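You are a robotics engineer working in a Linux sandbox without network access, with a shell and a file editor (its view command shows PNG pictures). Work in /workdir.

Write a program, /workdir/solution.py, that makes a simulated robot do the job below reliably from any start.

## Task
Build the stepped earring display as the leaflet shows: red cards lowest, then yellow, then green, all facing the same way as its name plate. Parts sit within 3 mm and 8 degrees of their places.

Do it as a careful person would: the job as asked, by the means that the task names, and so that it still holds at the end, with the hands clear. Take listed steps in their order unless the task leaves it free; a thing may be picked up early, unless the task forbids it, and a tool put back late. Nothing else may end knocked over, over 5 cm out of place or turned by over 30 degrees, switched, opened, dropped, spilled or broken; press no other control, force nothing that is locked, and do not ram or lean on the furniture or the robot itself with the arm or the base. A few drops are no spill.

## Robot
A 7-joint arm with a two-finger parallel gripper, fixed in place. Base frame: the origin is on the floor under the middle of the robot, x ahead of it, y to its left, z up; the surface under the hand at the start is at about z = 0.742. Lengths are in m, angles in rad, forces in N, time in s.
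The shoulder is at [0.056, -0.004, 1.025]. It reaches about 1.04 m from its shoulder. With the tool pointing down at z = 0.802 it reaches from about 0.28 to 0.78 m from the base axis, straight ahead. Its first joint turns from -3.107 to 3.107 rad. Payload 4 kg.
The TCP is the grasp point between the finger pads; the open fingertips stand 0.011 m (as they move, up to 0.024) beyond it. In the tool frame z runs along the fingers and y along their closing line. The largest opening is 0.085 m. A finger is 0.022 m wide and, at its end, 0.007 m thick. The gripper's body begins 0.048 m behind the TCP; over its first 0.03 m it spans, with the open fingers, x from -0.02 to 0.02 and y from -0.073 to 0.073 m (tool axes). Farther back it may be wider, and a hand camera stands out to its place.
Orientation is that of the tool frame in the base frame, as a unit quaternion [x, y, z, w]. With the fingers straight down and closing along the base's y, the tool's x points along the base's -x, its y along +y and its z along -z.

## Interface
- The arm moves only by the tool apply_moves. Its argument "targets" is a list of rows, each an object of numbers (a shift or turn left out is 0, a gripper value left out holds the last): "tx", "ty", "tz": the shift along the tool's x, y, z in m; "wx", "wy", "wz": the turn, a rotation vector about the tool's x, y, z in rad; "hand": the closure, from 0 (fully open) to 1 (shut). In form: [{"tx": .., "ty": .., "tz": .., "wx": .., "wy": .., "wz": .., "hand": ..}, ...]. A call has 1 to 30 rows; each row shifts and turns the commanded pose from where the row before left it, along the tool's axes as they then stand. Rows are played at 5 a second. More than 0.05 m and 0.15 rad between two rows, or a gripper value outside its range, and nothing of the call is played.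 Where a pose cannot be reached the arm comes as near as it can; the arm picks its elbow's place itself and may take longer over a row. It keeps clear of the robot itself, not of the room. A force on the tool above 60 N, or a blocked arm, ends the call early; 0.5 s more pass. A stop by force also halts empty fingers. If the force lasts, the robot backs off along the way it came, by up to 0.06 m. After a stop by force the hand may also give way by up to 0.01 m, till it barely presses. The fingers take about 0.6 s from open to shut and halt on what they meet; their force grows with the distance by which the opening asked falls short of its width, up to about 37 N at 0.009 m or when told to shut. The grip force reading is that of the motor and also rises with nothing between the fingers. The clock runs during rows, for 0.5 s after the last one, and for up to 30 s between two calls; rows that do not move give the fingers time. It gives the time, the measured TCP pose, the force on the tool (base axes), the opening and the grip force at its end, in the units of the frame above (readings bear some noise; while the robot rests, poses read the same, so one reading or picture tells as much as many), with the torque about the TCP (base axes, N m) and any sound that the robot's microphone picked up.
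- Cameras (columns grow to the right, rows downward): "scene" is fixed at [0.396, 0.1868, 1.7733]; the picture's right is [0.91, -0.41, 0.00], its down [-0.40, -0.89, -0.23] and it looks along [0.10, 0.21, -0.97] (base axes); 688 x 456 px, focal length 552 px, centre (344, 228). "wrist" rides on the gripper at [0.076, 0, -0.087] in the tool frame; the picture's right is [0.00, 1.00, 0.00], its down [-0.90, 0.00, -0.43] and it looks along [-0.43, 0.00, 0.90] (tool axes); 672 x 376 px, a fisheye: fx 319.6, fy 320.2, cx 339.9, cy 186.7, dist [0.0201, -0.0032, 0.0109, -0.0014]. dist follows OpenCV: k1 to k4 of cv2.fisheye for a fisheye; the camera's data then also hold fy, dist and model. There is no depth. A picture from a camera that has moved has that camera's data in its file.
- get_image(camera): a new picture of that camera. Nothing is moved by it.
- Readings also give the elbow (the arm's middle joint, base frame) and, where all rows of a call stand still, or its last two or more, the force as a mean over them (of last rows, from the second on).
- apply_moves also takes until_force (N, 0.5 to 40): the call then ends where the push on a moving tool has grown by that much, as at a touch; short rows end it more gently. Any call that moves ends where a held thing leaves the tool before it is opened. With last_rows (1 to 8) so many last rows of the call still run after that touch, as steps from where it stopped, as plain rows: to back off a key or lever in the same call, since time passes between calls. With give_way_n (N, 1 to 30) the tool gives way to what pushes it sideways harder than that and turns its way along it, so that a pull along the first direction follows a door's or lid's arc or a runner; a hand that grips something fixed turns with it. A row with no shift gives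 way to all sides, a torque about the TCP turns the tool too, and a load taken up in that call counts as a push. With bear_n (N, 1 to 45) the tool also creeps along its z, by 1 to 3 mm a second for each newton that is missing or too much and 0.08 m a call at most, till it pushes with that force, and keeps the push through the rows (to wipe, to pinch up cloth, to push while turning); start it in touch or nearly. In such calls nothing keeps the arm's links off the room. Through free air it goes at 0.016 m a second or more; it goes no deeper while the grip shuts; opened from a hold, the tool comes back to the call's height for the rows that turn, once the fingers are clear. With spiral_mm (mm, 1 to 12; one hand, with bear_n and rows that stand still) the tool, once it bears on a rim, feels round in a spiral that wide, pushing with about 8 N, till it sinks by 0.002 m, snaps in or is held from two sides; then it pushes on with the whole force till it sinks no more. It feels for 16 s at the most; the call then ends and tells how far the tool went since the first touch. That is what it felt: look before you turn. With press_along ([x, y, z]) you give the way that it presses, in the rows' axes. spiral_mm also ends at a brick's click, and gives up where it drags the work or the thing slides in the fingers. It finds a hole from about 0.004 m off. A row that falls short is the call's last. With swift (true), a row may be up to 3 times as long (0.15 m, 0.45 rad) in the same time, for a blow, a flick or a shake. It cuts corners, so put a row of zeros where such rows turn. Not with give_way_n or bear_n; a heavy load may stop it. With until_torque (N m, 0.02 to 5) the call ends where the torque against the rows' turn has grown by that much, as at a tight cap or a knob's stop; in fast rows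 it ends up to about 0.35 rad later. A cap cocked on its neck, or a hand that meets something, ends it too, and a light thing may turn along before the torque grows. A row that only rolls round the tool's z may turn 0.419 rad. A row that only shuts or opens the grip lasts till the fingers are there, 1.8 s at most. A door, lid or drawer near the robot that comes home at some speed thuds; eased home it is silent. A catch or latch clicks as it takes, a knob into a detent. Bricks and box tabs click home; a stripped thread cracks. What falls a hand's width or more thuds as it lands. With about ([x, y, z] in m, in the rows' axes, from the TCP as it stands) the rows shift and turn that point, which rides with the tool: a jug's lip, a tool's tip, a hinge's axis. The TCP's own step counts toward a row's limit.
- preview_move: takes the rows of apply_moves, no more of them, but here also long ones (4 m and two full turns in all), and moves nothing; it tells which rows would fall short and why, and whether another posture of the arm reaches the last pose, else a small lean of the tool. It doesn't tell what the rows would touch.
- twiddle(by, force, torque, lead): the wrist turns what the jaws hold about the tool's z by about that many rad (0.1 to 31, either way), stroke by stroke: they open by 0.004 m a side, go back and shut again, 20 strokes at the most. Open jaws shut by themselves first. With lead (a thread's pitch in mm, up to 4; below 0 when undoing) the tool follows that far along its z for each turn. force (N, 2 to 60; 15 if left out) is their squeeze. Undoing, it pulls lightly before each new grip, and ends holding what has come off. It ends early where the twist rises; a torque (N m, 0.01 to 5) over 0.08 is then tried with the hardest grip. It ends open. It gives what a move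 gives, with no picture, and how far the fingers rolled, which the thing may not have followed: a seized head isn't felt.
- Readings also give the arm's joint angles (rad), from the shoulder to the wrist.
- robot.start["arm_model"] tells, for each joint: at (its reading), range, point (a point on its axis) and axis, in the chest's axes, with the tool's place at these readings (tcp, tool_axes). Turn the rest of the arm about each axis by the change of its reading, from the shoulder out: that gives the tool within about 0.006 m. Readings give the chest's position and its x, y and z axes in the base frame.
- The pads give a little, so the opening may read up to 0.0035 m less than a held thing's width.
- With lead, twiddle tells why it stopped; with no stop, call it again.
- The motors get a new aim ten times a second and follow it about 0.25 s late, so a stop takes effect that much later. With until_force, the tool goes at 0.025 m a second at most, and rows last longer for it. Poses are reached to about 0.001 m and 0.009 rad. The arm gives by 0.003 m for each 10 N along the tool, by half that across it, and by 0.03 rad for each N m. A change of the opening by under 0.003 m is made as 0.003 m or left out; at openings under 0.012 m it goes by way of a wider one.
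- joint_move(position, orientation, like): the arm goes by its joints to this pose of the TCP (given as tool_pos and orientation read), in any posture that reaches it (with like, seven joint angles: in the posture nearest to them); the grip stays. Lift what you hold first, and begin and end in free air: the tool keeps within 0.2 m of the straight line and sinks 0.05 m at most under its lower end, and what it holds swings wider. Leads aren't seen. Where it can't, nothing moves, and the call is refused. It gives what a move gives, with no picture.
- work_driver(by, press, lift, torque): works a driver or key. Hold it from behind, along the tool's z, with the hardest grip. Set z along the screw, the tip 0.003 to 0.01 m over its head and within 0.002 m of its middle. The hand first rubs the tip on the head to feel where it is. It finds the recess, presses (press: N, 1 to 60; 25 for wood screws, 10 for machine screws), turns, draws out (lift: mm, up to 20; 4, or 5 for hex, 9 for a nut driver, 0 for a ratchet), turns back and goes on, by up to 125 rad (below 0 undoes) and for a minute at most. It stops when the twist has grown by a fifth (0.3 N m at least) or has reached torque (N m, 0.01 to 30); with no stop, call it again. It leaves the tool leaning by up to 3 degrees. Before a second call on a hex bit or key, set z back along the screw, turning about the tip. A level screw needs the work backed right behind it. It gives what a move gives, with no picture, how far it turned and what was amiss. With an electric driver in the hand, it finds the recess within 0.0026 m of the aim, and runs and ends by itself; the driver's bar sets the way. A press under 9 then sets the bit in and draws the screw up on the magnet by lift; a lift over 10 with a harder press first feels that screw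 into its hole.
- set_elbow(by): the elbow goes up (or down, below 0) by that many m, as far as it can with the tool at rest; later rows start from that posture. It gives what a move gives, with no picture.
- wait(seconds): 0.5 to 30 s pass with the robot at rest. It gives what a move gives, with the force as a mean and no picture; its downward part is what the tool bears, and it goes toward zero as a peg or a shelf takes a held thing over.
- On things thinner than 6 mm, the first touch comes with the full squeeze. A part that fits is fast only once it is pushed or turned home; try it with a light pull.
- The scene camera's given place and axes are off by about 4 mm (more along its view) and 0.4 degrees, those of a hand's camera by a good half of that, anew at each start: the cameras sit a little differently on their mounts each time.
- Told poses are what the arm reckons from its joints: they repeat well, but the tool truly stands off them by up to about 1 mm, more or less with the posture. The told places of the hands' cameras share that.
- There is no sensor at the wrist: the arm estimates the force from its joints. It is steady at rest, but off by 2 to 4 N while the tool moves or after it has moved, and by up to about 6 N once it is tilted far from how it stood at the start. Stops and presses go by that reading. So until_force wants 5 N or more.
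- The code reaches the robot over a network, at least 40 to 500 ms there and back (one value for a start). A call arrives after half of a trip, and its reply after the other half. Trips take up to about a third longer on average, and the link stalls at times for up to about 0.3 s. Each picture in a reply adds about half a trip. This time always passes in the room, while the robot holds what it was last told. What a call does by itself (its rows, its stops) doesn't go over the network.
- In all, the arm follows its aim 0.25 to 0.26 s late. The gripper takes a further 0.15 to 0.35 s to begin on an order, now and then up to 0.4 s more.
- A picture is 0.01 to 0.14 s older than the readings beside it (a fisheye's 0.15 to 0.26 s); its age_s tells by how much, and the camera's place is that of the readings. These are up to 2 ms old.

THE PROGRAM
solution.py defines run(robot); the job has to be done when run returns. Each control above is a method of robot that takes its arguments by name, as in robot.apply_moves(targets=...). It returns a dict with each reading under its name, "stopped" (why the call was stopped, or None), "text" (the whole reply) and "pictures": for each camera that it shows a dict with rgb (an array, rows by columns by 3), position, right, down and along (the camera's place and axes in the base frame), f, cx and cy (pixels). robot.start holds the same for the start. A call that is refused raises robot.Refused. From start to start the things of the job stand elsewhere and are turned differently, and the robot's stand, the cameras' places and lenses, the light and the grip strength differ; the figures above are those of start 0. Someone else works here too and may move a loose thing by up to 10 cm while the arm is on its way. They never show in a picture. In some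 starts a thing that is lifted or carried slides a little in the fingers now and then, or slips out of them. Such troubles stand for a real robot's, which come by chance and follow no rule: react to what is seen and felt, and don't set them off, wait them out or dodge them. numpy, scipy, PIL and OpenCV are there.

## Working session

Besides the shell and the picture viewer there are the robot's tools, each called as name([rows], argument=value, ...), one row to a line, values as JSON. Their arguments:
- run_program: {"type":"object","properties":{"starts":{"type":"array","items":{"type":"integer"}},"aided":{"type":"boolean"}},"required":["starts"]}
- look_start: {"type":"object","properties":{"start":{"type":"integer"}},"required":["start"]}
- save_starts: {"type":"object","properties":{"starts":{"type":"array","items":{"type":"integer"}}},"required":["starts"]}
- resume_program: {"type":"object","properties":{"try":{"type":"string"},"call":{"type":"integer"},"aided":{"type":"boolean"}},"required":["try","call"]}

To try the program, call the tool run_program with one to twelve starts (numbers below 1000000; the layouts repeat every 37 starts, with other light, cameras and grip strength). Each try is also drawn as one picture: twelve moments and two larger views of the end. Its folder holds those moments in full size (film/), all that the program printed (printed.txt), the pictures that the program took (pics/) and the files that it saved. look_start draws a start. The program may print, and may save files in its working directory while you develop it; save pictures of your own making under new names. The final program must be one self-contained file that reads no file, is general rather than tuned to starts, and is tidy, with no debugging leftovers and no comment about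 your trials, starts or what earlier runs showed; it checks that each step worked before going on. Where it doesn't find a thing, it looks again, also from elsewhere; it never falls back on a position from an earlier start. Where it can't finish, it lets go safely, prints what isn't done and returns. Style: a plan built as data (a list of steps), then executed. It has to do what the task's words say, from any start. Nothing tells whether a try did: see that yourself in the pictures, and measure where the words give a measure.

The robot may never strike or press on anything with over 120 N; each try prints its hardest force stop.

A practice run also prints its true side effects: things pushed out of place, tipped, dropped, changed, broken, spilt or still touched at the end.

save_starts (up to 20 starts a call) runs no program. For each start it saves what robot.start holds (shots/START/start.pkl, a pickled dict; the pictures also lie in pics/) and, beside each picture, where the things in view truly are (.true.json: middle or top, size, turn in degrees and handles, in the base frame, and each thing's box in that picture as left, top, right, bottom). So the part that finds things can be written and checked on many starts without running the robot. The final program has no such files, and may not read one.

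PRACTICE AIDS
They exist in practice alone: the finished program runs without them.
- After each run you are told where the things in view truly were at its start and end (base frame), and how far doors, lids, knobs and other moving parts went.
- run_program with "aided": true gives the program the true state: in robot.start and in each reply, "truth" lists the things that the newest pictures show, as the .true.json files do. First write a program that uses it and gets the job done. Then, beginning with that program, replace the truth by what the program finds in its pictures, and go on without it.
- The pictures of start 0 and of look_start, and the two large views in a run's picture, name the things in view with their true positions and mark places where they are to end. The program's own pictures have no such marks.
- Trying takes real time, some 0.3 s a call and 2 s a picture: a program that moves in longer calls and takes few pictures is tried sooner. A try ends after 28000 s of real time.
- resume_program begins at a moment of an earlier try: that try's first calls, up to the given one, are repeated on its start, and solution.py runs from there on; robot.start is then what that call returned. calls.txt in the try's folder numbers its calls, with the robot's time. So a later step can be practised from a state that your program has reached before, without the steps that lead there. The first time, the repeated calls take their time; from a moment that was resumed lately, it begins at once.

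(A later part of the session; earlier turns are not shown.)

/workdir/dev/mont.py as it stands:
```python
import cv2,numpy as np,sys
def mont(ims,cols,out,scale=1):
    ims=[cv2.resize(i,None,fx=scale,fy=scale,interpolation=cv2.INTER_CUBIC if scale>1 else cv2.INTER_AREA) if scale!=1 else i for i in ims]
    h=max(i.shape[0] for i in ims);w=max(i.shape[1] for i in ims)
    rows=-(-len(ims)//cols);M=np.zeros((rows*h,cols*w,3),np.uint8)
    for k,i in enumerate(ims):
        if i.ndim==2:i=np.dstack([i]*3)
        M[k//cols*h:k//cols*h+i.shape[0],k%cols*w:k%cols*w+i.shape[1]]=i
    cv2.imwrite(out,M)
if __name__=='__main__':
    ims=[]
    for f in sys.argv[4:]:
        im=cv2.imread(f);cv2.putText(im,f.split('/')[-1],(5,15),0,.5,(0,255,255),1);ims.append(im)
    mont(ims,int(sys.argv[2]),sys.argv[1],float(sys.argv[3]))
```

```bash
cd /workdir && sed -n 245,475p src/80_builder.py
```

```text
        low, high, top = plan_turn_over(bench)
        rail = Part("rail", low @ bench.held.pose)
        angle = wrap(np.arctan2(*-low[1::-1, 2]) - np.arctan2(*rail.pose[1::-1, 2]))
        first = moved(top, spin=-angle * (angle * arm.roll(top) > 0) * UP)
        last = moved(first, spin=angle * UP)
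        print("  over", mm(low[:3, 3]), "%.1f %.1f %.1f" % (arm.roll(low), arm.roll(first), arm.roll(last)))  # DEBUG
        self.touch_down(low)
        arm.set_opening(ROUND_RAIL)
        arm.follow([high, top, *arm.arc(top, first)], step=0.02, rest=2)
        bench.held = self.shut_on(rail, first)
        arm.follow([*(raised(T, 0.004) for T in (first, *arm.arc(first, last))), last], step=0.002, rest=2)
        rail.pose = last @ bench.held.pose
        arm.set_opening(ROUND_RAIL)
        arm.follow([*arm.arc(last, top), high, low], step=0.02, rest=2)
        bench.held = self.shut_on(rail, low)
        arm.shift_by(0.02 * UP, step=0.005)

    def set_down(self):
        """Puts the held part on a free spot of the table, a rail with its slots up."""
        self.feel_grip()
        if self.bench.held.kind == "rail" and self.bench.held.pose[2, 2] > -0.5:
            self.turn_over()
        tool = plan_set_down(self.bench)
        print("  set down", mm(tool[:3, 3]), tool[2, :3], (tool @ self.bench.held.pose)[2, :3])  # DEBUG
        self.touch_down(tool)
        self.let_go(-tool[:3, 2])
        self.rise()

    def measure_at_edge(self, views, card):
        """Measures a card that lies flat on the table, and the table's edge beside it."""
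        top, others = self.bench.top, self.bench.others()
        half, normal = shift(z=CARD_HEIGHT / 2), card.pose[:3, 1] * np.sign(card.pose[2, 1])
        lying = moved(card.pose @ half, (self.bench.table + 0.0012 - card.middle[2]) * UP, np.cross(normal, UP))
        card.pose = lying @ inverse(half)
        fit(views, [[card]], LYING, others, radius=2)
        edge = Part("table edge", top.edge @ shift(x=BERTH))
        views = [view for view in views if top.inland(view.eye) > 0]
        fit(views, [[edge]], ACROSS, [card], radius=8)
        print("  edge", len(views), rel(edge.pose, top.edge @ shift(x=BERTH)), agreement(views, [edge], [card]))  # DEBUG
        if agreement(views, [edge], [card]) < 0.3:
            raise Trouble("the table's edge cannot be made out")
        top.edge = edge.pose @ shift(x=-BERTH)

    def bear_down(self, tool):
        """Lowers the fingertips to about a pose, until they bear lightly on something. Tells whether they do."""
        arm = self.arm
        for _ in range(3):
            if not arm.go(raised(tool, -0.008), step=0.0015, touch=5.0):
                return False
            at_touch = arm.reading["ft_force"][2]
            print("  touched", mm(arm.tool[2, 3] - tool[2, 3]), at_touch, end="")  # DEBUG
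            arm.shift_by(-0.002 * UP, rest=1)
            print(" F", arm.reading["ft_force"][2])  # DEBUG
            if arm.reading["ft_force"][2] > at_touch + 1:
                break
        return True

    def slide(self, card, stroke, stalls):
        """Slides a lying card, the fingertips either on it or behind it."""
        arm, slide = self.arm, plan_slide(self.bench, card, stroke, stalls)
        self.travel(raised(slide.tool, card.skin[:, 2].max() - card.middle[2] + 0.012), opening=slide.opening)
        if not slide.opening and arm.go(raised(slide.tool, -0.006), step=0.0015, touch=5.0):
            arm.shift_by(0.0008 * UP, rest=1)
        if not slide.opening or self.bear_down(slide.tool):
            start = arm.aim
            arm.follow(swept(start, card, slide.stroke), step=0.005, touch=12.0 if slide.opening else TOUCH)
            print("  slid", mm(distance(arm.aim, start)), "stopped" * bool(arm.reading["stopped"]))  # DEBUG
            card.pose = arm.aim @ inverse(start) @ card.pose
        arm.shift_by(0.012 * UP, step=0.003)
        self.rise()

    def band_is_outward(self, card, grasp):
        """Looks from below at the end of a card that stands out over the edge, face down."""
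        self.travel(raised(grasp.pick @ shift(z=-0.04), -0.07), opening=0.0)
        view = self.bench.snap()
        print("  below", view.index, band_share([view], card, []))  # DEBUG
        return band_share([view], card, []) > 0.3

    def work_to_edge(self, card, views, seat, stalls):
        """One step on a lying card's way to the table's edge, where it is taken."""
        top = self.bench.top
        along, inland, _ = apply(inverse(top.edge), card.middle)
        askew = abs(wrap(place_at_edge(top, 0, 0)[2] - place_of(card)[2]))
        if abs(along - BERTH) > 0.04 or inland > 0.09 or askew > 0.6:
            return self.slide(card, plan_stroke(self.bench, card, place_at_edge(top, BERTH, -0.025)), stalls)
        self.measure_at_edge(views, card)
        stroke = wrap(place_at_edge(top, along, OVERHANG) - place_of(card))
        print("  at edge", mm(0.03 - top.inland(card.middle)), mm(stroke))  # DEBUG
        if top.inland(card.middle) > CARD_HEIGHT / 2 - OVERHANG + 0.003 or askew > 0.1:
            return self.slide(card, stroke, stalls)
        grasp = plan_grasp(self.bench, card, seat)
        print("  grasp %.1f" % grasp.cost)  # DEBUG
        if grasp.cost == np.inf:
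            raise Trouble("the hand cannot get at the table's edge")
        if card.pose[2, 1] < 0 or self.band_is_outward(card, grasp):
            self.take(card, grasp)
            return self.arm.shift_by(0.05 * top.edge[:3, 1] + 0.03 * UP, step=0.01)
        card.pose = turned_over(card)[2].pose
        self.rise()

    def work_on(self, part, views, seat, stalls):
        """One move on a fallen part: it is taken for its seat, or laid down elsewhere, or slid."""
        bench = self.bench
        direct = NO_GRASP if seat is None else plan_grasp(bench, part, seat)
        sideways = plan_side_grasp(bench, part)
        print("  direct %.1f side %.1f" % (direct.cost, sideways.cost))  # DEBUG
        rails, inland = self.rails_over(part), bench.top.inland
        fenced = len(rails) < KIT["rail"] and any(inland(rail.middle) < inland(part.middle) + 0.04 for rail in rails)
        if (stalls < 3 and direct.cost < np.inf and direct.pick[2, 2] < -0.4
                and crowding(bench, direct.pick, direct.opening, bench.others()) < BLOCKED):
            self.take(part, direct)
        elif stalls < 3 and sideways.cost < 2.3 * BLOCKED:
            self.take(part, sideways)
            self.set_down()
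        elif part.shape.family == "card" and stalls < 4 and not fenced:
            self.work_to_edge(part, views, seat, stalls)
        else:
            raise ShutIn(f"the fallen {part.kind} cannot be picked up")

    def recover(self, part, seat):
        """Works on a fallen part until it stands among the others or is held ready for its seat, if one is given."""
        bench = self.bench
        self.rise()
        trail = []
        for _ in range(MOVES):
            print("RESCUE", part.kind, self.arm.reading["t"])  # DEBUG
            views = bench.seek(part, [earlier.pose for earlier in trail[-1:]])
            if part.shape.family != "card" and tilt(part.pose) < 0.15 and part.pose[2, 3] < bench.table + 0.005:
                bench.lost.remove(part)
                bench.loose.append(Part(part.kind, raised(levelled(part.pose), bench.table - part.pose[2, 3])))
                return fit_standing(views, bench.loose[-1], bench.others(bench.loose[-1]))
            stalls = sum(np.abs(part.skin - earlier.skin).max() < 0.008 for earlier in trail)
            trail.append(Part(part.kind, part.pose))
            try:
                self.work_on(part, views, seat, stalls)
            except ShutIn:
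                if not self.rails_over(part):
                    raise
                self.take_apart(max(self.rails_over(part), key=lambda rail: rail.middle[2]))
                trail = []
            if bench.held:
                return
            part = part if part in bench.lost else bench.lost[-1]
        raise Trouble(f"the fallen {part.kind} is not yet picked up")

    # a part that has fallen into the display

    def rails_over(self, part):
        """The fitted rails, if the part lies on the base or leans on the display."""
        place = apply(inverse(self.bench.base.pose), part.middle) * [1, 1, 0]
        within = self.bench.base.solids[0].gap(place[None])[0] < 0.015
        return [rail for rail in self.bench.built if rail.kind == "rail" and within]

    def stow(self):
        """Puts the held card back into the holder."""
        def option(slot):
            return best_option(bench, held.shape, slot, inverse(held.pose), (LET_GO,), bench.others())

        bench, held = self.bench, self.bench.held
        bench.vacant.sort(key=lambda slot: option(slot).cost)
        slot = bench.vacant[0]
        self.insert(slot, lambda view: slot)
        bench.vacant.pop(0)
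        card = Part(held.kind, slot, slotted=True)
        views = self.views_of_seat(card.kind, slot)
        fit_in_slot(views, card, bench.others())
        print(" STOWED", views[-1].index, rel(card.pose, slot), "%.2f" % agreement(views, [card], bench.others()))  # DEBUG
        if agreement(views, [card], bench.others()) < IN_PLACE["card"]:
            raise Trouble(f"the {card.kind} is not seen in the holder")
        bench.lost.pop()
        bench.loose.append(card)

    def take_apart(self, rail):
        """Takes a rail off the display again, its cards first. A later pass of the plan puts them back."""
        def take_for(part, seats):
            grasp = min((plan_grasp(bench, part, seat) for seat in seats), key=lambda grasp: grasp.cost)
            if grasp.cost == np.inf:
                raise Trouble(f"the {part.kind} cannot be taken off")
            self.take(part, grasp)

        bench = self.bench
        print("APART", self.arm.reading["t"])  # DEBUG
        for place, card in self.cards():
            if rail in self.bearers(card.kind, place):
                take_for(card, bench.vacant)
                self.stow()
        take_for(rail, [rail.pose])
        self.set_down()
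        self.recover(bench.lost[-1], None)

    # seating it

    def height_over(self, seat):
        arm = self.arm  # DEBUG
        print("  down", rel(arm.tool @ self.bench.held.pose, seat), arm.reading["ft_force"], arm.reading["moment"])  # DEBUG
        return (inverse(seat) @ self.arm.tool @ self.bench.held.pose)[2, 3]

    def press_home(self, seat, spiral):
        """Lowers the held part into its seat until it touches. Tells how high over it that is."""
        arm, held = self.arm, self.bench.held
        axis, depth = seat[:3, 2], held.shape.depth
        home = pose(arm.tool[:3, 3] + difference(seat, arm.tool @ held.pose)[0], arm.aim[:3, :3])
        heights = [depth + 0.007, depth + 0.005, *np.arange(depth + 0.0035, -0.008, -0.0012)]
        arm.follow([moved(home, height * axis) for height in heights], step=0.004, touch=SEATING_TOUCH)
        height = self.height_over(seat)
        if spiral and HOME < height < depth + HOME:
            arm.feel_in(-axis)
            height = self.height_over(seat)
        return height

    def sound(self, seat):
        """Sets the held card on the rail in front of its slot, to find how far it has slid."""
        arm, held = self.arm, self.bench.held
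        start = arm.aim
        beside = moved(start, -0.006 * seat[:3, 1])
        if arm.follow([beside, raised(beside, -0.03)], step=0.002, touch=TOUCH):
            slide = (arm.tool @ held.pose)[2, 3] - seat[2, 3] - SLOT_DEPTH
            print("  SLID by touch", mm(slide))  # DEBUG
            held.pose, start = held.pose @ shift(z=-slide), raised(start, slide)
        arm.follow([raised(arm.aim, 0.01), arm.within_reach(start)], step=0.005, rest=2)

    def insert(self, seat, measure):
        """Puts the held part into a seat and lets go. measure gives the seat's pose anew from a picture."""
        bench, arm, held = self.bench, self.arm, self.bench.held
        self.feel_grip()
        is_card = held.shape.family == "card"
        option = best_option(bench, held.shape, seat, inverse(held.pose), (LET_GO,), bench.others())
        if option.tool is None:
            raise Trouble(f"the seat of the {held.kind} is out of reach")
        stance = inverse(seat) @ option.frame
        hover = stance @ shift(z=held.shape.depth + (0.016 if is_card else 0.01))
```

```bash
cd /workdir && cat src/50_arm.py src/60_bench.py
```

```text
# ---------------------------------------------------------------- the arm

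def tool_pose(point, camera_side, lean=(0, 0, 0)):
    """Fingers down with the camera toward the heading camera_side, then turned by lean."""
    return moved(pose(point, (0, 0, camera_side)) @ turn(x=np.pi), spin=lean)


class Arm:
    """Moves the tool to poses given in the robot's frame."""

    def __init__(self, robot):
        self.robot, self.reading = robot, robot.start
        self.aim = self.tool
        model = robot.start["arm_model"]
        joints = np.array(model["point"])
        self.shoulder = np.array([*joints[0, :2], joints[1, 2]]) + robot.start["chest position"]
        self.upper, self.fore, self.hand = np.linalg.norm(np.diff([*joints[1::2], model["tcp"]], axis=0), axis=1)
        self.span = self.upper + self.fore - 0.004

    @property
    def tool(self):
        return pose(self.reading["tool_pos"], Rotation.from_quat(self.reading["orientation"]).as_matrix())

    @property
    def opening(self):
        return self.reading["opening"]

    @property
    def is_twisted(self):
        """Whether the elbow has swung aside or the wrist has flipped over."""
        joints = self.reading["joint angles"]
        return abs(joints[2]) > 0.9 or joints[5] < 0

    def bearing(self, point):
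        return float(np.arctan2(point[1] - self.shoulder[1], point[0] - self.shoulder[0]))

    def outward(self, point):
        return unit((point - self.shoulder) * [1, 1, 0])

    def roll(self, T):
        """How far the hand is turned about itself from having its camera on the side away from the robot."""
        return wrap(np.arctan2(T[1, 0] + T[0, 1], T[0, 0] - T[1, 1]) - self.bearing(T[:3, 3]))

    def wrist(self, T):
        """The wrist's centre as seen from the shoulder."""
        return T[:3, 3] - self.hand * T[:3, 2] - self.shoulder

    def posture(self, T):
        """The joint angles for a tool pose with the elbow up, or None where it is out of reach."""
        wrist = self.wrist(T)
        length = np.linalg.norm(wrist)
        if not 0.26 < length <= self.span:
            return None
        side = unit(np.cross(UP, wrist))
        lift = np.arccos((self.upper ** 2 + length ** 2 - self.fore ** 2) / (2 * self.upper * length))
        upper = np.cos(lift) * unit(wrist) + np.sin(lift) * np.cross(unit(wrist), side)
        fore = unit(wrist - self.upper * upper)
        hinge = unit(np.cross(fore, T[:3, 2]))
        twist = np.arctan2(np.cross(hinge, side) @ fore, hinge @ side)
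        rest = self.roll(T) - twist
        return np.array([np.arctan2(wrist[1], wrist[0]), np.arctan2(np.cross(UP, upper) @ side, upper[2]), 0,
                         np.arccos(upper @ fore), twist, np.arccos(fore @ T[:3, 2]),
                         rest + wrap(np.arctan2(hinge @ T[:3, 0], -hinge @ T[:3, 1]) - rest)])

    def strain(self, T):
        """0 for an easy pose, more near the arm's limits, infinite beyond them."""
        q = self.posture(T)
        if q is None or q[1] < 0.2 or abs(q[4]) > 2.2 or not 0.25 < q[5] < 2.0 or abs(q[6]) > 2.8:
            return np.inf
        excess = np.array([0.5 - q[3], abs(q[4]) - 1.7, 0.6 - q[5], q[5] - 1.65, abs(q[6]) - 2.3])
        return np.maximum(excess, 0) @ (4, 2, 4, 10, 2)

    def within_reach(self, T):
        """The pose, shifted toward or away from the robot where the arm would be stretched or folded."""
        wrist = self.wrist(T)
        elbow = self.upper * np.array([np.sin(0.22), np.cos(0.22)])
        nearest = elbow[0] + np.sqrt(max(self.fore ** 2 - (elbow[1] - wrist[2]) ** 2, 0.03))
        farthest = np.sqrt(max((self.span - 0.0005) ** 2 - wrist[2] ** 2, 0.2))
        radius = np.hypot(*wrist[:2])
        return moved(T, (np.clip(radius, nearest, farthest) - radius) * unit(wrist * [1, 1, 0]))

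    def arc(self, start, goal):
        """Poses from start to goal round the robot, rolling the way that the wrist allows."""
        def polar(T):
            bearing = self.bearing(T[:3, 3])
            lean = unit(np.cross(-UP, T[:3, 2])) * np.arccos(np.clip(-T[2, 2], -1, 1))
            radius = np.hypot(*(T[:2, 3] - self.shoulder[:2]))
            return np.array([bearing, radius, T[2, 3], self.roll(T), *apply(turn(z=-bearing), lean)])

        a, b = polar(start), polar(goal)
        count = int(max(distance(start, goal) / 0.03, np.abs(b - a).max() / 0.11)) + 1
        path = []
        for bearing, radius, z, roll, *lean in np.linspace(a, b, count + 1)[1:]:
            around = pose((*self.shoulder[:2], 0), (0, 0, bearing))
            path.append(around @ tool_pose((radius, 0, z), roll, lean))
        return path

    def call(self, control, **arguments):
        try:
            self.reading = control(**arguments)
        except self.robot.Refused as refusal:
            raise Trouble(f"a move was refused ({refusal})") from refusal

    def play(self, rows, **options):
        """One call of apply_moves. Tells whether it was stopped."""
        self.call(self.robot.apply_moves, targets=rows, **options)
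        if self.reading["stopped"]:
            self.aim = self.tool
            if "left the tool" in self.reading["stopped"]:
                raise Dropped("the part has slipped out of the fingers")
        return bool(self.reading["stopped"])

    def follow(self, path, step=0.04, rest=0, opening=None, touch=None):
        """Plays a list of poses. Tells whether it ended at a touch."""
        rows, at = [], self.aim
        for goal in path:
            by, spin = difference(goal, at)
            count = int(max(np.linalg.norm(by) / step, np.linalg.norm(spin) / 0.145)) + 1
            for _ in range(count):
                values = np.concatenate([by @ at[:3, :3], spin @ at[:3, :3]]) / count
                rows.append(dict(zip(("tx", "ty", "tz", "wx", "wy", "wz"), map(float, values))))
                at = moved(at, by / count, spin / count)
        rows += [{"tx": 0.0} for _ in range(rest)]
        if opening is not None:
            rows[0]["hand"] = float(np.clip(1 - opening / WIDEST, 0, 1))
        options = {} if touch is None else {"until_force": touch}
        for first in range(0, len(rows), 30):
            if self.play(rows[first:first + 30], **options):
                if touch is None:
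                    raise Trouble(f"the arm was stopped ({self.reading['stopped']})")
                return True
        miss, twist = difference(self.tool, at)
        if np.linalg.norm(miss) > 0.012 or np.linalg.norm(twist) > 0.05:
            self.aim = self.tool
            raise FellShort("the arm fell short of its goal")
        self.aim = moved(at, miss / 2, twist * (np.linalg.norm(twist) > 0.012))
        return False

    def go(self, goal, **how):
        return self.follow([goal], **how)

    def swing(self, goal):
        self.follow([self.within_reach(T) for T in self.arc(self.aim, goal)], rest=2)

    def shift_by(self, by, **how):
        return self.go(moved(self.aim, by), **how)

    def set_opening(self, opening):
        self.follow([], rest=3, opening=opening)

    def feel_in(self, direction):
        """Bears on a rim and feels round in a spiral until the held part sinks in."""
        self.play([{"tx": 0.0}] * 3, bear_n=8, spiral_mm=4, press_along=(direction @ self.tool[:3, :3]).tolist())
        print("  SPIRAL", self.reading["stopped"], self.reading.get("the tool went since the first touch"))  # DEBUG
        self.aim = self.tool

    def unfold(self, goal):
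        """Goes to a pose in free air by the joints, ending with the elbow up."""
        self.call(self.robot.joint_move, position=goal[:3, 3].tolist(), like=self.posture(goal).tolist(),
                  orientation=Rotation.from_matrix(goal[:3, :3]).as_quat().tolist())
        self.aim = self.tool


# ---------------------------------------------------------------- looking round

TABLE = 0.742             # about; the true height is measured

# Camera place, point looked at and roll of the hand. Places are counted from the base on the
# table: to the right, away from the robot and up.
GLANCE = (((-0.1, -0.05, 0.37), (-0.12, 0, 0), 0.8), ((0, 0, 0.37), (0, 0, 0), 0.0),
          ((0.1, -0.05, 0.37), (0.12, 0, 0), -0.8))
PLATE_SIGHTS = (((0.06, -0.27, 0.27), (0, -0.08, 0), -1.6), ((-0.06, -0.27, 0.27), (0, -0.08, 0), 1.6))
CLOSE_UP = (((0.1, -0.12, 0.31), (0.02, 0, 0.04), -1.2), ((0, -0.02, 0.32), (0, 0, 0.04), 0.0),
            ((-0.1, -0.12, 0.31), (-0.02, 0, 0.04), 1.2))
AROUND = (((0.16, 0, 0.3), (0, 0, 0), -1.2), ((0.02, -0.17, 0.3), (0, 0, 0), -1.2), ((0, 0.06, 0.3), (0, 0, 0), 0.0),
          ((-0.04, -0.03, 0.3), (0, 0, 0), 0.8), ((-0.16, 0, 0.3), (0, 0, 0), 1.2))
OVERVIEW = (((0.26, -0.32, 0.28), (0.24, -0.10, 0), -2.2), ((0.25, -0.08, 0.36), (0.27, -0.06, 0), -1.2),
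            ((0.12, -0.10, 0.33), (0.02, -0.08, 0), -1.6), ((0.00, 0.00, 0.36), (0.00, -0.08, 0), 0.0),
            ((-0.12, -0.10, 0.33), (-0.02, -0.08, 0), 1.6), ((-0.25, -0.14, 0.34), (-0.27, -0.08, 0), 1.2),
            ((-0.30, -0.40, 0.27), (-0.26, -0.14, 0), 1.9), ((-0.12, -0.30, 0.26), (-0.14, -0.10, 0), 2.4))


class Bench:
    """What stands on the table, and the looking that keeps this up to date."""

    def __init__(self, robot):
        self.robot, self.arm = robot, Arm(robot)
        self.mount = np.eye(4)
        self.camera = inverse(self.arm.tool) @ View(robot.start["pictures"]["wrist"], self.mount).told
        self.table = TABLE
        self.built, self.loose = [], []     # the display so far, its base first; the other parts
        self.lost = []                      # parts that have gone astray, as they were last known
        self.sighted = set()                # those of them that have been seen since
        self.vacant = []                    # the holder's slots from which cards have been taken
        self.top = None
        self.held = None                    # the part in the fingers, in the tool's frame

    def snap(self):
        picture = self.robot.get_image(camera="wrist")["pictures"]["wrist"]
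        held = self.held and Part(self.held.kind, self.arm.tool @ self.held.pose)
        return View(picture, self.mount, self.arm.tool, self.arm.opening, held)

    def frame_at(self, point):
        """Axes on the table under a point: x to the robot's right, y away from it."""
        return pose((*point[:2], self.table), (0, 0, self.arm.bearing(point) - np.pi / 2))

    def viewpoint(self, eye, target, roll):
        """A tool pose in reach that shows target, clear of the fingers, from about eye."""
        for ease in np.linspace(0, 1, 21):
            sight = unit(target - eye)
            lean = unit(np.cross(-UP, sight)) * np.arccos(-sight[2])
            T = tool_pose(eye, self.arm.bearing(eye) + roll * (1 - ease / 2), lean)
            T = T @ turn(y=0.25) @ shift(*-self.camera[:3, 3])
            if self.arm.strain(T) < 1:
                return T
            eye = eye + 0.02 * self.arm.outward(eye) * np.sign(0.55 - np.linalg.norm(self.arm.wrist(T)))
        raise Trouble("a place cannot be looked at")

    def look(self, frame, sights):
        """Pictures from high above the table, one for each row of eye, target and roll."""
        views = []
        for eye, target, roll in sights:
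            self.arm.swing(self.viewpoint(apply(frame, eye), apply(frame, target), roll))
            views.append(self.snap())
        return views

    @property
    def base(self):
        return self.built[0]

    def others(self, *parts):
        return [part for part in self.built + self.loose if part not in parts]

    def find_base(self):
        """Looks for the base, first where the scene camera points and then to both sides."""
        scene = self.robot.start["pictures"]["scene"]
        eye, along = np.array(scene["position"]), np.array(scene["along"])
        ahead = 0.55 * self.arm.outward(eye + along * (TABLE - eye[2]) / along[2])
        frames = [self.frame_at(self.arm.shoulder + apply(turn(z=swing), ahead)) for swing in (0, -0.7, 0.7, -1.4)]
        self.arm.unfold(self.viewpoint(*apply(frames[0], GLANCE[0][:2]), GLANCE[0][2]))
        for frame in frames:
            views = self.look(frame, GLANCE)
            for guess in Chart(views, frame[:3, 3], 0.4).guesses("base", 2):
                base = Part("base", guess)
                fit(views, [[base]], FLOATING, radius=8, calibrate=True)
                if is_there(views, base, []):
                    return base, views
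                for view in views:
                    view.pose = view.told
        raise Trouble("the base is not found")

    def survey(self):
        """Finds every part, and with them the table's height and how the camera sits on the hand."""
        base, views = self.find_base()
        self.mount, self.table = inverse(views[0].told) @ views[0].pose, base.pose[2, 3]
        frame = self.frame_at(base.middle)
        views += self.look(frame, OVERVIEW)
        fit(views, [[base]], FLOATING, calibrate=True)
        self.built, self.table = [base], base.pose[2, 3]
        self.loose = self.chart(views).search("rail", 6, self.built)
        fit(views, [[part] for part in self.others()], FLOATING, radius=2, calibrate=True)
        self.mount, self.table = inverse(views[0].told) @ views[0].pose, base.pose[2, 3]
        self.take_stock(views)
        self.face_base(views)
        under_robot = pose((*self.arm.shoulder[:2], self.table), frame[:3, :3])
        self.top = Tabletop(self.chart(views), self.others(), under_robot)

    def missing(self, kind):
        """How many parts of a kind are not accounted for."""
        return KIT[kind] - [part.kind for part in [*self.others(), self.held] if part].count(kind)

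    def strays(self, kind):
        return [part for part in self.lost if part.kind == kind][:max(0, self.missing(kind))]

    def forget_found(self):
        self.lost = [part for kind in KIT for part in self.strays(kind)]

    def lose_held(self):
        """The held part has left the fingers; it counts as lost until it is seen again."""
        if self.held:
            self.lost.append(Part(self.held.kind, self.arm.tool @ self.held.pose))
        self.held = None

    def take_stock(self, views):
        """Checks that the standing parts are still there and searches for others that stand."""
        for part in list(self.loose):
            if part.slotted:
                fit_in_slot(views, part, self.others(part))
            fit_standing(views, part, self.others(part))
            if not is_there(views, part, self.others(part)):
                self.loose.remove(part)
                self.lost.append(Part(part.kind, part.pose))
        chart = self.chart(views)
        for family, count in (("rail", 6), ("post", 10), ("card", 18), ("rail", 12), ("post", 20), ("card", 45)):
            if any(SHAPES[kind].family == family and self.missing(kind) > 0 for kind in KIT):
                for part in chart.search(family, count, self.others()):
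                    if self.missing(part.kind) > 0:
                        self.loose.append(part)
        self.forget_found()
        print("  stock", len(self.loose), "RESCUE missing" * any(map(self.missing, KIT)), [kind for kind in KIT if self.missing(kind)])  # DEBUG

    def haunts(self, part, earlier, others):
        """Poses at which to look for a lost part: its last ones, then the likeliest ones of the whole table."""
        yield from (part.pose, *earlier)
        frame = self.frame_at(self.base.middle)
        views = self.look(frame, OVERVIEW)
        tiles = apply(frame, list(itertools.product((-0.375, -0.125, 0.125, 0.375), (-0.25, 0), [0])))
        sightings = [find_fallen(views, part, tile, self.top, others) for tile in tiles]
        for sighting in sorted(sightings, key=lambda sighting: -sighting.merit)[:4]:
            yield sighting.part.pose
        yield moved(part.pose, frame[:3, :3] @ (0.04, -0.04, 0))

    def seek(self, part, earlier=()):
        """Finds out how a lost part lies. Gives the pictures of it."""
        likely, certain = {"post": (0.42, 0.5), "card": (0.42, 0.66), "rail": (0.65, 0.72)}[part.shape.family]
        self.sighted.discard(part)
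        others = self.others() + [other for other in self.lost if other in self.sighted]
        best = Sighting(likely, None, None)
        for guess in (Part(part.kind, at) for at in self.haunts(part, earlier, others)):
            frame = self.frame_at(guess.middle) @ shift(y=np.clip(self.top.from_things([guess.middle])[0] - 0.07, -0.15, 0))
            best = max(best, find_fallen(self.look(frame, AROUND), guess, frame[:3, 3], self.top, others),
                       key=lambda sighting: sighting.merit)
            if best.merit > certain:
                break
        if not best.part:
            raise Trouble(f"a fallen {part.kind} is not found")
        print("  found", best.views[-1].index, mm(best.part.middle))  # DEBUG
        self.sighted.add(part)
        part.pose = best.part.pose
        if part.shape.family == "post":
            part.pose = part.pose @ turn(z=np.arctan2(part.pose[2, 1], part.pose[2, 0]))
        return best.views

    def find_display(self, views):
        """Finds the display again, also where it has been moved."""
        here = self.base.pose

        def found_near(guess):
            carry(self.built, guess @ turn(z=np.pi * (guess[:3, 0] @ here[:3, 0] < 0)))
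            fit(views, [self.built], LEVEL, radius=8)
            return agreement(views, self.built) > 0.45

        if not found_near(here) and not any(map(found_near, Chart(views, here[:3, 3], 0.3).guesses("base", 5))):
            carry(self.built, here)
            raise Trouble("the display is not found")

    def look_again(self, attempt):
        """Looks the whole table over, from other places at each attempt."""
        aside = turn(z=2.4 * attempt) @ shift(x=0.03) @ turn(z=-2.4 * attempt)
        views = self.look(self.frame_at(self.base.middle) @ aside, OVERVIEW)
        self.find_display(views)
        return views

    def chart(self, views):
        return Chart(views, apply(self.frame_at(self.base.middle), (0, -0.08, 0)), 0.5)

    def face_base(self, views):
        """Turns the base's frame so that its front is the side with the name plate.

        Only the near side shows; where that is plain wood, the plate is on the far one.
        """
        near, far = sorted((self.base.pose @ turn(z=angle) for angle in (0, np.pi)),
                           key=lambda T: -T[:3, 1] @ self.arm.outward(T[:3, 3]))
        contrast = plate_contrast(views, near)
        if contrast < 1.5:
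            contrast = plate_contrast(self.look(self.frame_at(self.base.middle), PLATE_SIGHTS), near) or contrast
        print("plate", plate_contrast(views, near), contrast)  # DEBUG
        if not contrast:
            raise Trouble("the sides of the base cannot be seen")
        self.base.pose = near if contrast > 1.27 else far
```

```bash
cd /workdir && cat src/70_grasp.py; ls runs 2>/dev/null | tail -5; ls | head -50
```

```text
# ---------------------------------------------------------------- choosing a grasp

LET_GO = 0.014            # how much the jaws open to leave a part
ROUND_RAIL = 0.05         # the opening with which they go round a standing rail
COMPASS = np.arange(12) * np.pi / 6
BLOCKED = 3.0             # the cost of a pose from which on the hand may touch something

# pick, put: the tool's poses; origin, seat: the part's poses that go with them
Grasp = namedtuple("Grasp", "cost opening pick origin put seat")
Option = namedtuple("Option", "cost tool frame opening")
NO_GRASP = Grasp(np.inf, None, None, None, None, None)

# sides: turns about z that the hand may take; symmetry: how many of them leave the part the same;
# offsets: grip places along x; spare: how much wider than the part the jaws may come down
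Handling = namedtuple("Handling", "sides symmetry offsets spare")
HANDLING = {"post": Handling(1, 24, (0,), (0.022, 0.01)),
            "rail": Handling(1, 2, (0, -0.025, 0.025, -0.05, 0.05), (0.016, 0.009, 0.005)),
            "card": Handling(2, 1, (0,), (0.026, 0.01))}


def holds(shape):
    """Ways to hold a part: the tool's pose in the part's frame, and how awkward that is."""
    handling = HANDLING[shape.family]
    tips = {"post": [max(0.006, shape.height - 0.03)], "rail": [0.0035, 0.0085], "card": [0.0425, 0.051]}
    for side, offset, (rank, lowest), pitch in itertools.product(
            range(handling.sides), handling.offsets, enumerate(tips[shape.family]), np.linspace(-0.72, 0.72, 13)):
        height = lowest + 0.008 * np.cos(pitch) + 0.011 * abs(np.sin(pitch))
        hold = tool_pose((offset, 0, height), side * np.pi) @ turn(y=pitch) @ shift(z=0.008 - fingertip(shape.width))
        yield hold, abs(pitch) + 2 * pitch ** 2 + 16 * abs(offset) + 3 * rank


def rail_holds(shape):
    """Ways to hold a rail whichever face is up; those in which it is easily stood on its end cost less."""
    for roll, side, (hold, cost) in itertools.product(RAIL_ROLLS, (0, np.pi), holds(shape)):
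        yield roll @ turn(z=side) @ hold, cost / 2 + 2.5 * (0.6 - hold[2, 0])


def side_holds(shape):
    """Ways to hold a fallen card or post from any side; those in which a post could be stood up cost less."""
    if shape.family == "card":
        grips = itertools.product((0, 0.014, -0.014), (0.015, 0.008))
    else:
        grips = itertools.product((0, shape.height / 5, -shape.height / 5), [0.009])
    for side, (offset, bite), pitch in itertools.product((0, np.pi), grips, np.arange(-11, 13) * np.pi / 12):
        sine, cosine = max(abs(np.sin(pitch)), 0.01), max(abs(np.cos(pitch)), 0.01)
        to_end = shape.height / 2 - offset * np.sign(np.cos(pitch))
        if shape.family == "card":
            beyond = bite - min(0.022 / sine, to_end / cosine)
        else:
            beyond = (bite - 0.011 * cosine) / sine if sine > 0.6 else min(0.002, 0.02 - to_end)
        hold = tool_pose((0, 0, shape.height / 2 + offset), side) @ turn(y=pitch)
        hold = hold @ shift(z=beyond - fingertip(shape.width))
        if shape.family == "card":
            cost = 1.5 * (bite < 0.01)
        else:
            cost = 0.6 * abs(pitch) if apply(hold, hand_skin(shape.width))[:, 2].min() > 0.002 else 3
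        yield hold, cost + 25 * abs(offset)


def end_holds(shape):
    """Ways to hold a post by its ends, for where there is no room beside it. It lies with its x up."""
    length = shape.height + PIN
    for side, aside, pitch in itertools.product((-1, 1), (0, 0.004, -0.004), np.linspace(-0.5, 0.5, 5)):
        hold = shift(y=aside, z=length / 2) @ turn(y=np.pi / 2) @ tool_pose((0, 0, 0), side * np.pi / 2) @ turn(y=pitch)
        yield hold @ shift(z=0.008 - 0.011 * abs(pitch) - fingertip(length)), 3.2 + abs(pitch) + 100 * abs(aside)


def width_between(part, tool):
    """How wide a part is between the jaws."""
    return float(np.ptp(part.skin @ tool[:3, 1]))


def crowding(bench, tool, opening, others):
    """0 where the hand stands well clear of everything, BLOCKED and more where it touches something."""
    points, top = apply(tool, hand_skin(opening)), bench.top
    points = points[points[:, 2] < max(bench.table + 0.25, tool[2, 3])]
    heights = points[:, 2] - bench.table
    low = points[heights < max(0.16, heights.min() + 0.02)]
    gap = min((part.gap(low) for part in others if part.gap([tool[:3, 3]]) < 0.25), default=1.0)
    ground = np.minimum(np.maximum(heights, -top.inland(points)), np.maximum(heights - BOARD, top.from_holder(points)))
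    things = top.from_things(points) + 0.07 * (heights > 0.125)
    return (BLOCKED * ramp(gap, 0.012, 0) ** 2 + 2000 * max(0.0, 0.001 - min(gap, ground.min()))
            + 60 * max(0.0, 0.015 - things.min()))


def awkwardness(bench, tool, opening):
    strain = bench.arm.strain(tool)
    return strain if strain == np.inf else strain + crowding(bench, tool, opening, bench.others())


def best_option(bench, shape, frame, hold, spares, others, pivot=None):
    """The easiest way to have the hand at a part in this pose, leaning the part where the arm is short."""
    options = [Option(np.inf, None, None, None)]
    count = HANDLING[shape.family].symmetry
    for turned in (frame @ turn(z=2 * np.pi * k / count) for k in range(count)):
        toward_robot = np.sign(turned[:3, 1] @ bench.arm.outward(frame[:3, 3]))
        for lean in np.arange(0, 0.01 if shape.family == "post" else 0.26, 0.0125):
            leaning = leant(turned, toward_robot * lean, pivot or shape.depth / 2)
            tool = leaning @ hold
            cost = max(bench.arm.strain(tool), bench.arm.strain(leaning @ shift(z=0.017) @ hold)) + 40 * lean
            if cost < np.inf:
                for rank, spare in enumerate(spares):
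                    opening = shape.width + spare
                    extra = 0.4 * rank + crowding(bench, tool, opening, others)
                    options.append(Option(cost + extra, tool, leaning, opening))
                    if extra < 0.4 * (rank + 1):
                        break
                break
    return min(options, key=lambda option: option.cost)


def plan_grasp(bench, part, seat, spares=None, pivot=None):
    """The hold that is easiest both where the part stands and at its seat."""
    best, others = NO_GRASP, bench.others(part)
    for hold, cost in sorted(holds(part.shape), key=lambda pair: pair[1]):
        if cost >= best.cost:
            break
        pick = best_option(bench, part.shape, part.pose, hold, spares or HANDLING[part.shape.family].spare, others, pivot)
        if cost + pick.cost < best.cost:
            put = best_option(bench, part.shape, seat, hold, (LET_GO,), others, pivot)
            if cost + pick.cost + put.cost < best.cost:
                best = Grasp(cost + pick.cost + put.cost, pick.opening, pick.tool, pick.frame, put.tool, put.frame)
    return best


def plan_side_grasp(bench, part):
    """The easiest way to pick up a fallen part, whether or not it could be seated so."""
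    grasps = [NO_GRASP]
    ways = {"rail": [rail_holds], "card": [side_holds], "post": [side_holds, end_holds]}[part.shape.family]
    for (hold, cost), spare in itertools.product(itertools.chain(*(way(part.shape) for way in ways)), (0.016, 0.007)):
        tool = part.pose @ hold
        if tool[2, 2] < -0.5:
            opening = min(width_between(part, tool) + spare, WIDEST)
            cost += awkwardness(bench, tool, opening) + 0.5 * (1 + tool[2, 2]) + 0.4 * (spare < 0.01)
            grasps.append(Grasp(cost, opening, tool, part.pose, None, None))
    return min(grasps, key=lambda grasp: grasp.cost)


def room(bench, points):
    """How much bare table there is round the places under some points. A lane is kept for a fallen card."""
    top, places = bench.top, np.column_stack([points[:, :2], np.full(len(points), bench.table)])
    gaps = [part.solids[0].gap(apply(inverse(part.pose), places)) for part in bench.others()]
    for card in (part for part in bench.lost if part.shape.family == "card"):
        lane = np.linspace(card.middle - 0.1 * top.edge[:3, 1], apply(top.edge, (BERTH, 0.05, 0)), 20)
        gaps.append(np.linalg.norm((places[:, None] - lane)[..., :2], axis=2).min(1) - 0.025)
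    return np.min([top.from_things(places), top.from_holder(places), top.inland(places) - 0.02, *gaps], axis=0)


def free_spots(bench, count):
    """The roomiest places on the table within easy reach, the best first."""
    top, arm = bench.top, bench.arm
    places = top.grid[::15, ::15][ndimage.binary_erosion(top.top[::15, ::15], iterations=3)]
    way, reach = (np.linalg.norm(places - point, axis=1) for point in (arm.tool[:3, 3], arm.shoulder))
    return places[np.argsort(0.05 * way + 0.1 * abs(reach - 0.6) - np.minimum(room(bench, places), 0.08))[:count]]


def resting(held, spot, tool):
    """The tool's pose, turned like tool, in which the held part rests on a spot."""
    tool = pose(spot, tool[:3, :3])
    return raised(tool, spot[2] - apply(tool, held.skin)[:, 2].min())


def plan_set_down(bench):
    """A tool pose that has the held part on a free spot.

    A rail is laid square to the base. A post is stood up where the hand allows; else it is laid across
    the robot's line of sight, where it can be taken at a slant. A card is left to sink on its back.
    """
    def cost(rank, tool):
        lengthwise = abs((tool @ held.pose)[:3, 2] @ bench.arm.outward(tool[:3, 3]))
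        cramped = 200 * max(0.0, 0.03 - room(bench, apply(tool, held.skin[::5])).min())
        return BLOCKED * rank + 2 * lengthwise + cramped + cramped ** 2 / 4 + awkwardness(bench, tool, opening)

    held, family = bench.held, bench.held.shape.family
    opening = min(width_between(held, np.eye(4)) + LET_GO, WIDEST)
    upright = [turn(z=heading(bench.base.pose) + angle) @ inverse(held.pose) for angle in COMPASS]
    from_above = [tool_pose((0, 0, 0), angle) for angle in COMPASS]
    face_up = [tool @ turn(x=0.7 * np.sign(held.pose[1, 1])) for tool in from_above]
    stances = {"rail": [upright[::3]], "post": [upright, from_above], "card": [face_up]}[family]
    places = free_spots(bench, 90 if family == "rail" else 12)
    options = [(rank + 0.2 * order / len(places), resting(held, spot, tool))
               for order, spot in enumerate(places) for rank, tools in enumerate(stances) for tool in tools]
    return min(options, key=lambda option: cost(*option))[1]


def plan_turn_over(bench):
    """Tool poses that lead from having the held rail on its end on a free spot, up it, to a hold from above."""
    def way_up(low):
        end = apply(low, held.middle) + RAIL_LENGTH / 2 * UP
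        return [low, raised(low, end[2] - low[2, 3]), tool_pose(end, arm.bearing(low[:3, 3]) + arm.roll(low))]

    def cost(path):
        return sum(awkwardness(bench, tool, ROUND_RAIL) for tool in path) - 10 * room(bench, path[0][None, :3, 3])[0]

    arm, held = bench.arm, bench.held
    on_end = turn(y=np.copysign(np.pi / 2, held.pose[2, 0] + 0.01 * held.pose[0, 0])) @ inverse(held.pose)
    path = min((way_up(resting(held, spot, turn(z=angle) @ on_end))
                for spot in free_spots(bench, 32) for angle in COMPASS), key=cost)
    if cost(path) > BLOCKED:
        raise Trouble("there is no room to turn the rail over")
    return path


052_start250
053_start223
054_start243
055_start223
056_start256
build.sh
dev
pics
runs
shots
solution.py
src
src_v17
src_v24
src_v42
src_v47
src_v50
src_v51
start0
```

```bash
cd /workdir && cat dev/brief.sh; cat dev/steps.py | head -30; grep -n "" runs/056_start256/printed.txt | cut -c1-170 | sed -n 1,400p | grep -v "^[0-9]*:\s*\(cand\|try\)" | awk 'NR>40' | head -150
```

```text
#!/bin/bash
# brief.sh RUN from n
grep -v "^  part\|^  display\|^  held\|^  down\|^  shut\|CHECK\|a rail is miss\|^LEAN\|^mount\|  stock" runs/$1/out.txt | sed -E 's/^(  fallen[^|]*)\|.*/\1/; /^  fallen -?0\.[0-2]/d; s/^( PLACED [0-9]+) \[.*\]/\1/' | tr -s ' ' | cut -c1-90 | awk '/^ /{printf "%s;",$0;next}{printf "\n%s",$0}' | cat -n | tr -s ' \t' ' ' | tail -n +$2 | head -$3 | cut -c1-${4:-260}
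# steps.py run [from n] : rescue steps in the base's frame
exec(open('/workdir/dev/off.py').read())
import re
r=sys.argv[1];log,get=load(r);txt=open(glob.glob('/workdir/runs/'+r)[-1]+'/out.txt').read().split('RESCUE ')[1:]
a,n=map(int,(sys.argv[2:]+[0,99])[:2]) if len(sys.argv)>2 else (0,99)
rows=[]
for t in txt:
    m=re.search(r'found (\d+)',t)
    if t.startswith('missing'): continue
    if not m: rows.append('notfound');continue
    i=int(m.group(1));e=log[i];P=Part(e['seek'][1],e['found']);base=undump(e['built'])[0]
    s='%d %s %s %s'%(i,P.kind[0],mm(apply(inverse(base.pose),P.middle)).astype(int),P.pose[2,:3].round(1))
    for pat in(r'direct \S+ side \S+',r'route (\d+ of \d+ cost \S+)',r'  ((press|push) \S+ \[.*\])',r'touched \S+',r'slid .*',r'shut \S+ \S+',r'Noticed: (.{25})'):
        m=re.search(pat,t)
        if m: s+=' '+m.group(min(1,len(m.groups())))
    rows.append(re.sub(r' +',' ',s).replace('direct inf side inf','').replace('touched','t').replace('[ ','['))
print(*rows[a:a+n],sep='\n')
```

```bash
cd /workdir && ls runs/056_start256 | head -20; python dev/steps.py 056* 0 60; cat dev/off.py
```

```text
calls.pkl
calls.txt
film
film.png
log.pkl
moves.txt
out.txt
pics
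printed.txt
solution.py
start.pkl
top.pkl
12 g [-92 31 45] [-0. -0.4 0.9]  6 of 98 cost 8.40 push 2.1 [-26.1 42.7 0. ] slid 50.4 
17 g [-94 30 45] [-0. -0.5 0.9]  7 of 97 cost 7.81 push 2.5 [-28.2 41.3 0. ] slid 50.0 
22 g [-94 30 44] [0. -0.5 0.9]  7 of 97 cost 7.82 push 1.9 [28.2 -41.3 0. ] slid 50.6 
27 g [-93 29 44] [-0. -0.5 0.9]  9 of 98 cost 8.47 push 2.4 [32.1 -38.4 0. ] slid 50.7 
32 g [-92 30 43] [-0. -0.5 0.9]  t 1.2 shut 25.9 26.0
40 r [291 -38 8] [0. 0. 1.]
45 g [-92 29 42] [0. -0.5 0.9]  t 0.7 shut 25.9 26.0
53 r [214 6 8] [-0. 0. 1.]
58 g [-92 30 43] [0. -0.5 0.9]  t 0.7 shut 25.9 26.0
66 r [-166 -41 8] [0. -0. 1.]
71 g [-92 29 43] [0. -0.5 0.9]  27 of 75 cost 2.48 push 1.3 [-30.3 -26.2 -0. ] slid 34.0 stopped
76 g [-92 29 43] [-0. -0.5 0.9]  29 of 75 cost 2.48 push 0.8 [32.5 -38. 0. ] slid 50.4 
81 g [-69 52 18] [-0. -1. -0.]  38 of 73 cost 1.83 press 1.4 [-56. -106.1 -257.3] t -1.7 slid 120.0 
86 g [-67 49 17] [-0. -1. 0.]  36 of 73 cost 1.83 press 1.7 [-59.5 -104.2 -129.9] t -0.6 slid 119.9 
91 g [-66 48 18] [-0. 1. -0.] direct 108.0 side inf 32 of 63 cost 1.73 press 1.6 [-60.3 -103.8 146.1] t -1.0 slid 120.1 
96 g [-65 46 17] [-0. -1. 0.]  34 of 72 cost 1.76 press 1.6 [-59.9 -104. -137.5] t -0.8 slid 120.2 
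101 g [-64 45 18] [-0. -1. 0.]  35 of 72 cost 1.75 press 1.6 [-57.5 -105.3 -278.6] t -0.8 slid 120.3 
106 g [-62 43 17] [-0. 1. -0.] direct 108.6 side inf 31 of 62 cost 1.67 press 1.6 [-59.2 -104.4 151.8] t -0.8 slid 120.2 
111 g [-61 41 17] [-0. 1. -0.] direct 109.4 side inf 30 of 61 cost 1.62 press 1.7 [-60.7 -103.5 155.8] t -0.6 slid 120.3 
116 g [-60 40 17] [-0. -1. 0.]  32 of 71 cost 1.70 press 1.6 [-62.7 -102.3 -144. ] t -0.6 slid 119.9 
121 g [-59 38 18] [-0. -1. 0.]  32 of 71 cost 1.70 press 1.5 [-62.7 -102.3 -144. ] t -1.2 slid 120.5 
126 g [-59 37 18] [-0. -1. 0.]  31 of 71 cost 1.67 press 1.5 [-61.7 -102.9 -149.7] t -1.0 slid 120.3 
131 g [-58 37 17] [-0. -1. 0.]  31 of 71 cost 1.67 press 1.5 [-61.7 -102.9 -149.7] t -0.7 slid 120.2 shut 25.9 26.0 the fallen green card is 
import sys,glob,json,pickle,time
sys.path.insert(0,'/workdir/dev')
from mont import mont
for f in sorted(glob.glob('/workdir/src/*.py')): exec(compile(open(f).read(),f,'exec'))
np.set_printoptions(precision=2,suppress=True,linewidth=200)
NAMES={'display base':'base','card rail':'rail'}
def truth(start):
    T={}
    for c in('scene','wrist'):
        for t in json.load(open(f'/workdir/shots/{start}/pics/000_{c}.true.json'))['things']: T[(t['name'],tuple(t['centre']))]=t
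    return [Part(NAMES.get(t['name'],t['name'].replace(' earring','')),pose((*t['centre'][:2],t['foot_top_z'][0]),(0,0,np.radians(t['yaw']))),'card' in t['name'][-4:]) for t in T.values()]
def toolof(r): return pose(r["tool_pos"], Rotation.from_quat(r["orientation"]).as_matrix())
def draw(v,parts,scale=1,crop=None):
    im=cv2.resize(v.rgb[:,:,::-1].astype(np.uint8),None,fx=scale,fy=scale,interpolation=cv2.INTER_CUBIC)
    for p in parts:
        for x,y in (outline(v,[p],parts).pixels+.5)*scale-.5: im[int(round(y)),int(round(x))]=(255,0,255)
    if crop: im=im[int(crop[1]*scale):int(crop[3]*scale),int(crop[0]*scale):int(crop[2]*scale)]
    return im
import os
def undump(L): return [Part(*x) for x in L]
def load(run):
    """views of a traced run"""
    d=glob.glob(f'/workdir/runs/{run}')[-1];log=pickle.load(open(d+'/log.pkl','rb'))
    files=sorted(glob.glob(d+'/pics/*_wrist.json'),key=lambda f:int(os.path.basename(f).split("_")[0]))[-len(log):]
    def get(i,mount=None):
        e=log[i];j=json.load(open(files[i]));j=j.get('camera',j) if isinstance(j.get('camera'),dict) else j
        j['rgb']=cv2.imread(files[i][:-4]+'png')[:,:,::-1]
        v=View(j,e['mount'] if mount is None else mount,e['tool'],e['opening'],e['held'] and Part(e['held'][0],e['tool']@e['held'][1]))
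        assert np.linalg.norm(v.told[:3,3]-e['eye'])<3e-4
        v.index=i
        return v
    return log,get
class Replay:
    """plays back the replies of a traced run"""
    class Refused(Exception): pass
    def __init__(s,run):
        d=glob.glob(f'/workdir/runs/{run}')[-1]
        s.calls=[c for c in pickle.load(open(d+'/calls.pkl','rb')) if c[1]!='get_image']
        s.files=sorted(glob.glob(d+'/pics/*.json'),key=lambda f:int(os.path.basename(f).split('_')[0]))[2:]
        s.start=pickle.load(open(d+'/start.pkl','rb')) if os.path.exists(d+'/start.pkl') else pickle.load(open(f"/workdir/shots/{d.split('start')[-1]}/start.pkl",'rb'))
    def get_image(s,camera):
        f=s.files.pop(0);j=json.load(open(f));j['rgb']=cv2.imread(f[:-4]+'png')[:,:,::-1]
        return {'pictures':{camera:j}}
    def __getattr__(s,name): return lambda **k: s.calls.pop(0)[3]
_count=itertools.count();_snap=Bench.snap
def _snap2(self):
    v=_snap(self);v.index=next(_count);return v
Bench.snap=_snap2

def topof(run):
    top=Tabletop.__new__(Tabletop);top.__dict__.update(pickle.load(open(glob.glob(f'/workdir/runs/{run}')[-1]+'/top.pkl','rb')));return top
def benchof(run,i):
    log,get=load(run);e=log[i]
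    class R: start=pickle.load(open('/workdir/shots/0/start.pkl','rb'))
    B=Builder(R);b=B.bench;b.mount,b.table,b.built,b.loose,b.top=e['mount'],e['table'],undump(e['built']),undump(e['loose']),topof(run)
    b.lost=undump(e['lost']);b.held=e['held'] and Part(*e['held'])
    return B,e,get
```

```bash
cd /workdir && grep -n "touched\|slid\|press " runs/056_start256/out.txt | tail -30 | cut -c1-150; cat dev/crop3.py; tail -60 runs/056_start256/out.txt | cut -c1-160 | head -5
```

```text
114:  press 1.7 [ -59.5 -104.2 -129.9] lean 0.00 38.0
115:  touched -0.6 1.0 F 2.7
116:  slid 119.9 
122:  press 1.6 [ -60.3 -103.8  146.1] lean 0.00 38.0
123:  touched -1.0 1.2 F 3.2
124:  slid 120.1 
131:  press 1.6 [ -59.9 -104.  -137.5] lean 0.00 38.0
132:  touched -0.8 1.1 F 2.7
133:  slid 120.2 
139:  press 1.6 [ -57.5 -105.3 -278.6] lean 0.00 38.0
140:  touched -0.8 1.5 F 3.4
141:  slid 120.3 
147:  press 1.6 [ -59.2 -104.4  151.8] lean 0.00 38.0
148:  touched -0.8 1.7 F 3.5
149:  slid 120.2 
155:  press 1.7 [ -60.7 -103.5  155.8] lean 0.00 38.0
156:  touched -0.6 1.8 F 3.7
157:  slid 120.3 
163:  press 1.6 [ -62.7 -102.3 -144. ] lean 0.00 38.0
164:  touched -0.6 0.0 F 1.7
165:  slid 119.9 
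171:  press 1.5 [ -62.7 -102.3 -144. ] lean 0.00 27.5
172:  touched -1.2 1.2 F 3.1
173:  slid 120.5 
179:  press 1.5 [ -61.7 -102.9 -149.7] lean 0.00 27.5
180:  touched -1.0 1.7 F 3.5
181:  slid 120.3 
187:  press 1.5 [ -61.7 -102.9 -149.7] lean 0.00 27.5
188:  touched -0.7 1.2 F 3.0
189:  slid 120.2 
exec(open('/workdir/dev/off.py').read())
# crop3.py cols scale x0 y0 x1 y1 drawflag run:i,i,i ...
ims=[];box=tuple(map(int,sys.argv[3:7]))
for a in sys.argv[8:]:
    run,idx=a.split(':');log,get=load(run)
    for i in map(int,idx.split(',')):
        v=get(i);parts=([v.held] if v.held else [])+undump(log[i]['built'])+undump(log[i]['loose'])
        ims.append(draw(v,parts if int(sys.argv[7]) else [],float(sys.argv[2]),box).copy())
        cv2.putText(ims[-1],run[-2:]+':'+str(i),(5,15),0,.5,(255,0,0),2)
mont(ims,int(sys.argv[1]),'pics/m1.png')


rail [ 0.   -0.06  0.02] 2394.0
 take cost 2.3 pitch 7 lean 0.0 0.0
  part 132 [-0.  -0.2  0.   0.   0.  -0.9] 0.92
```

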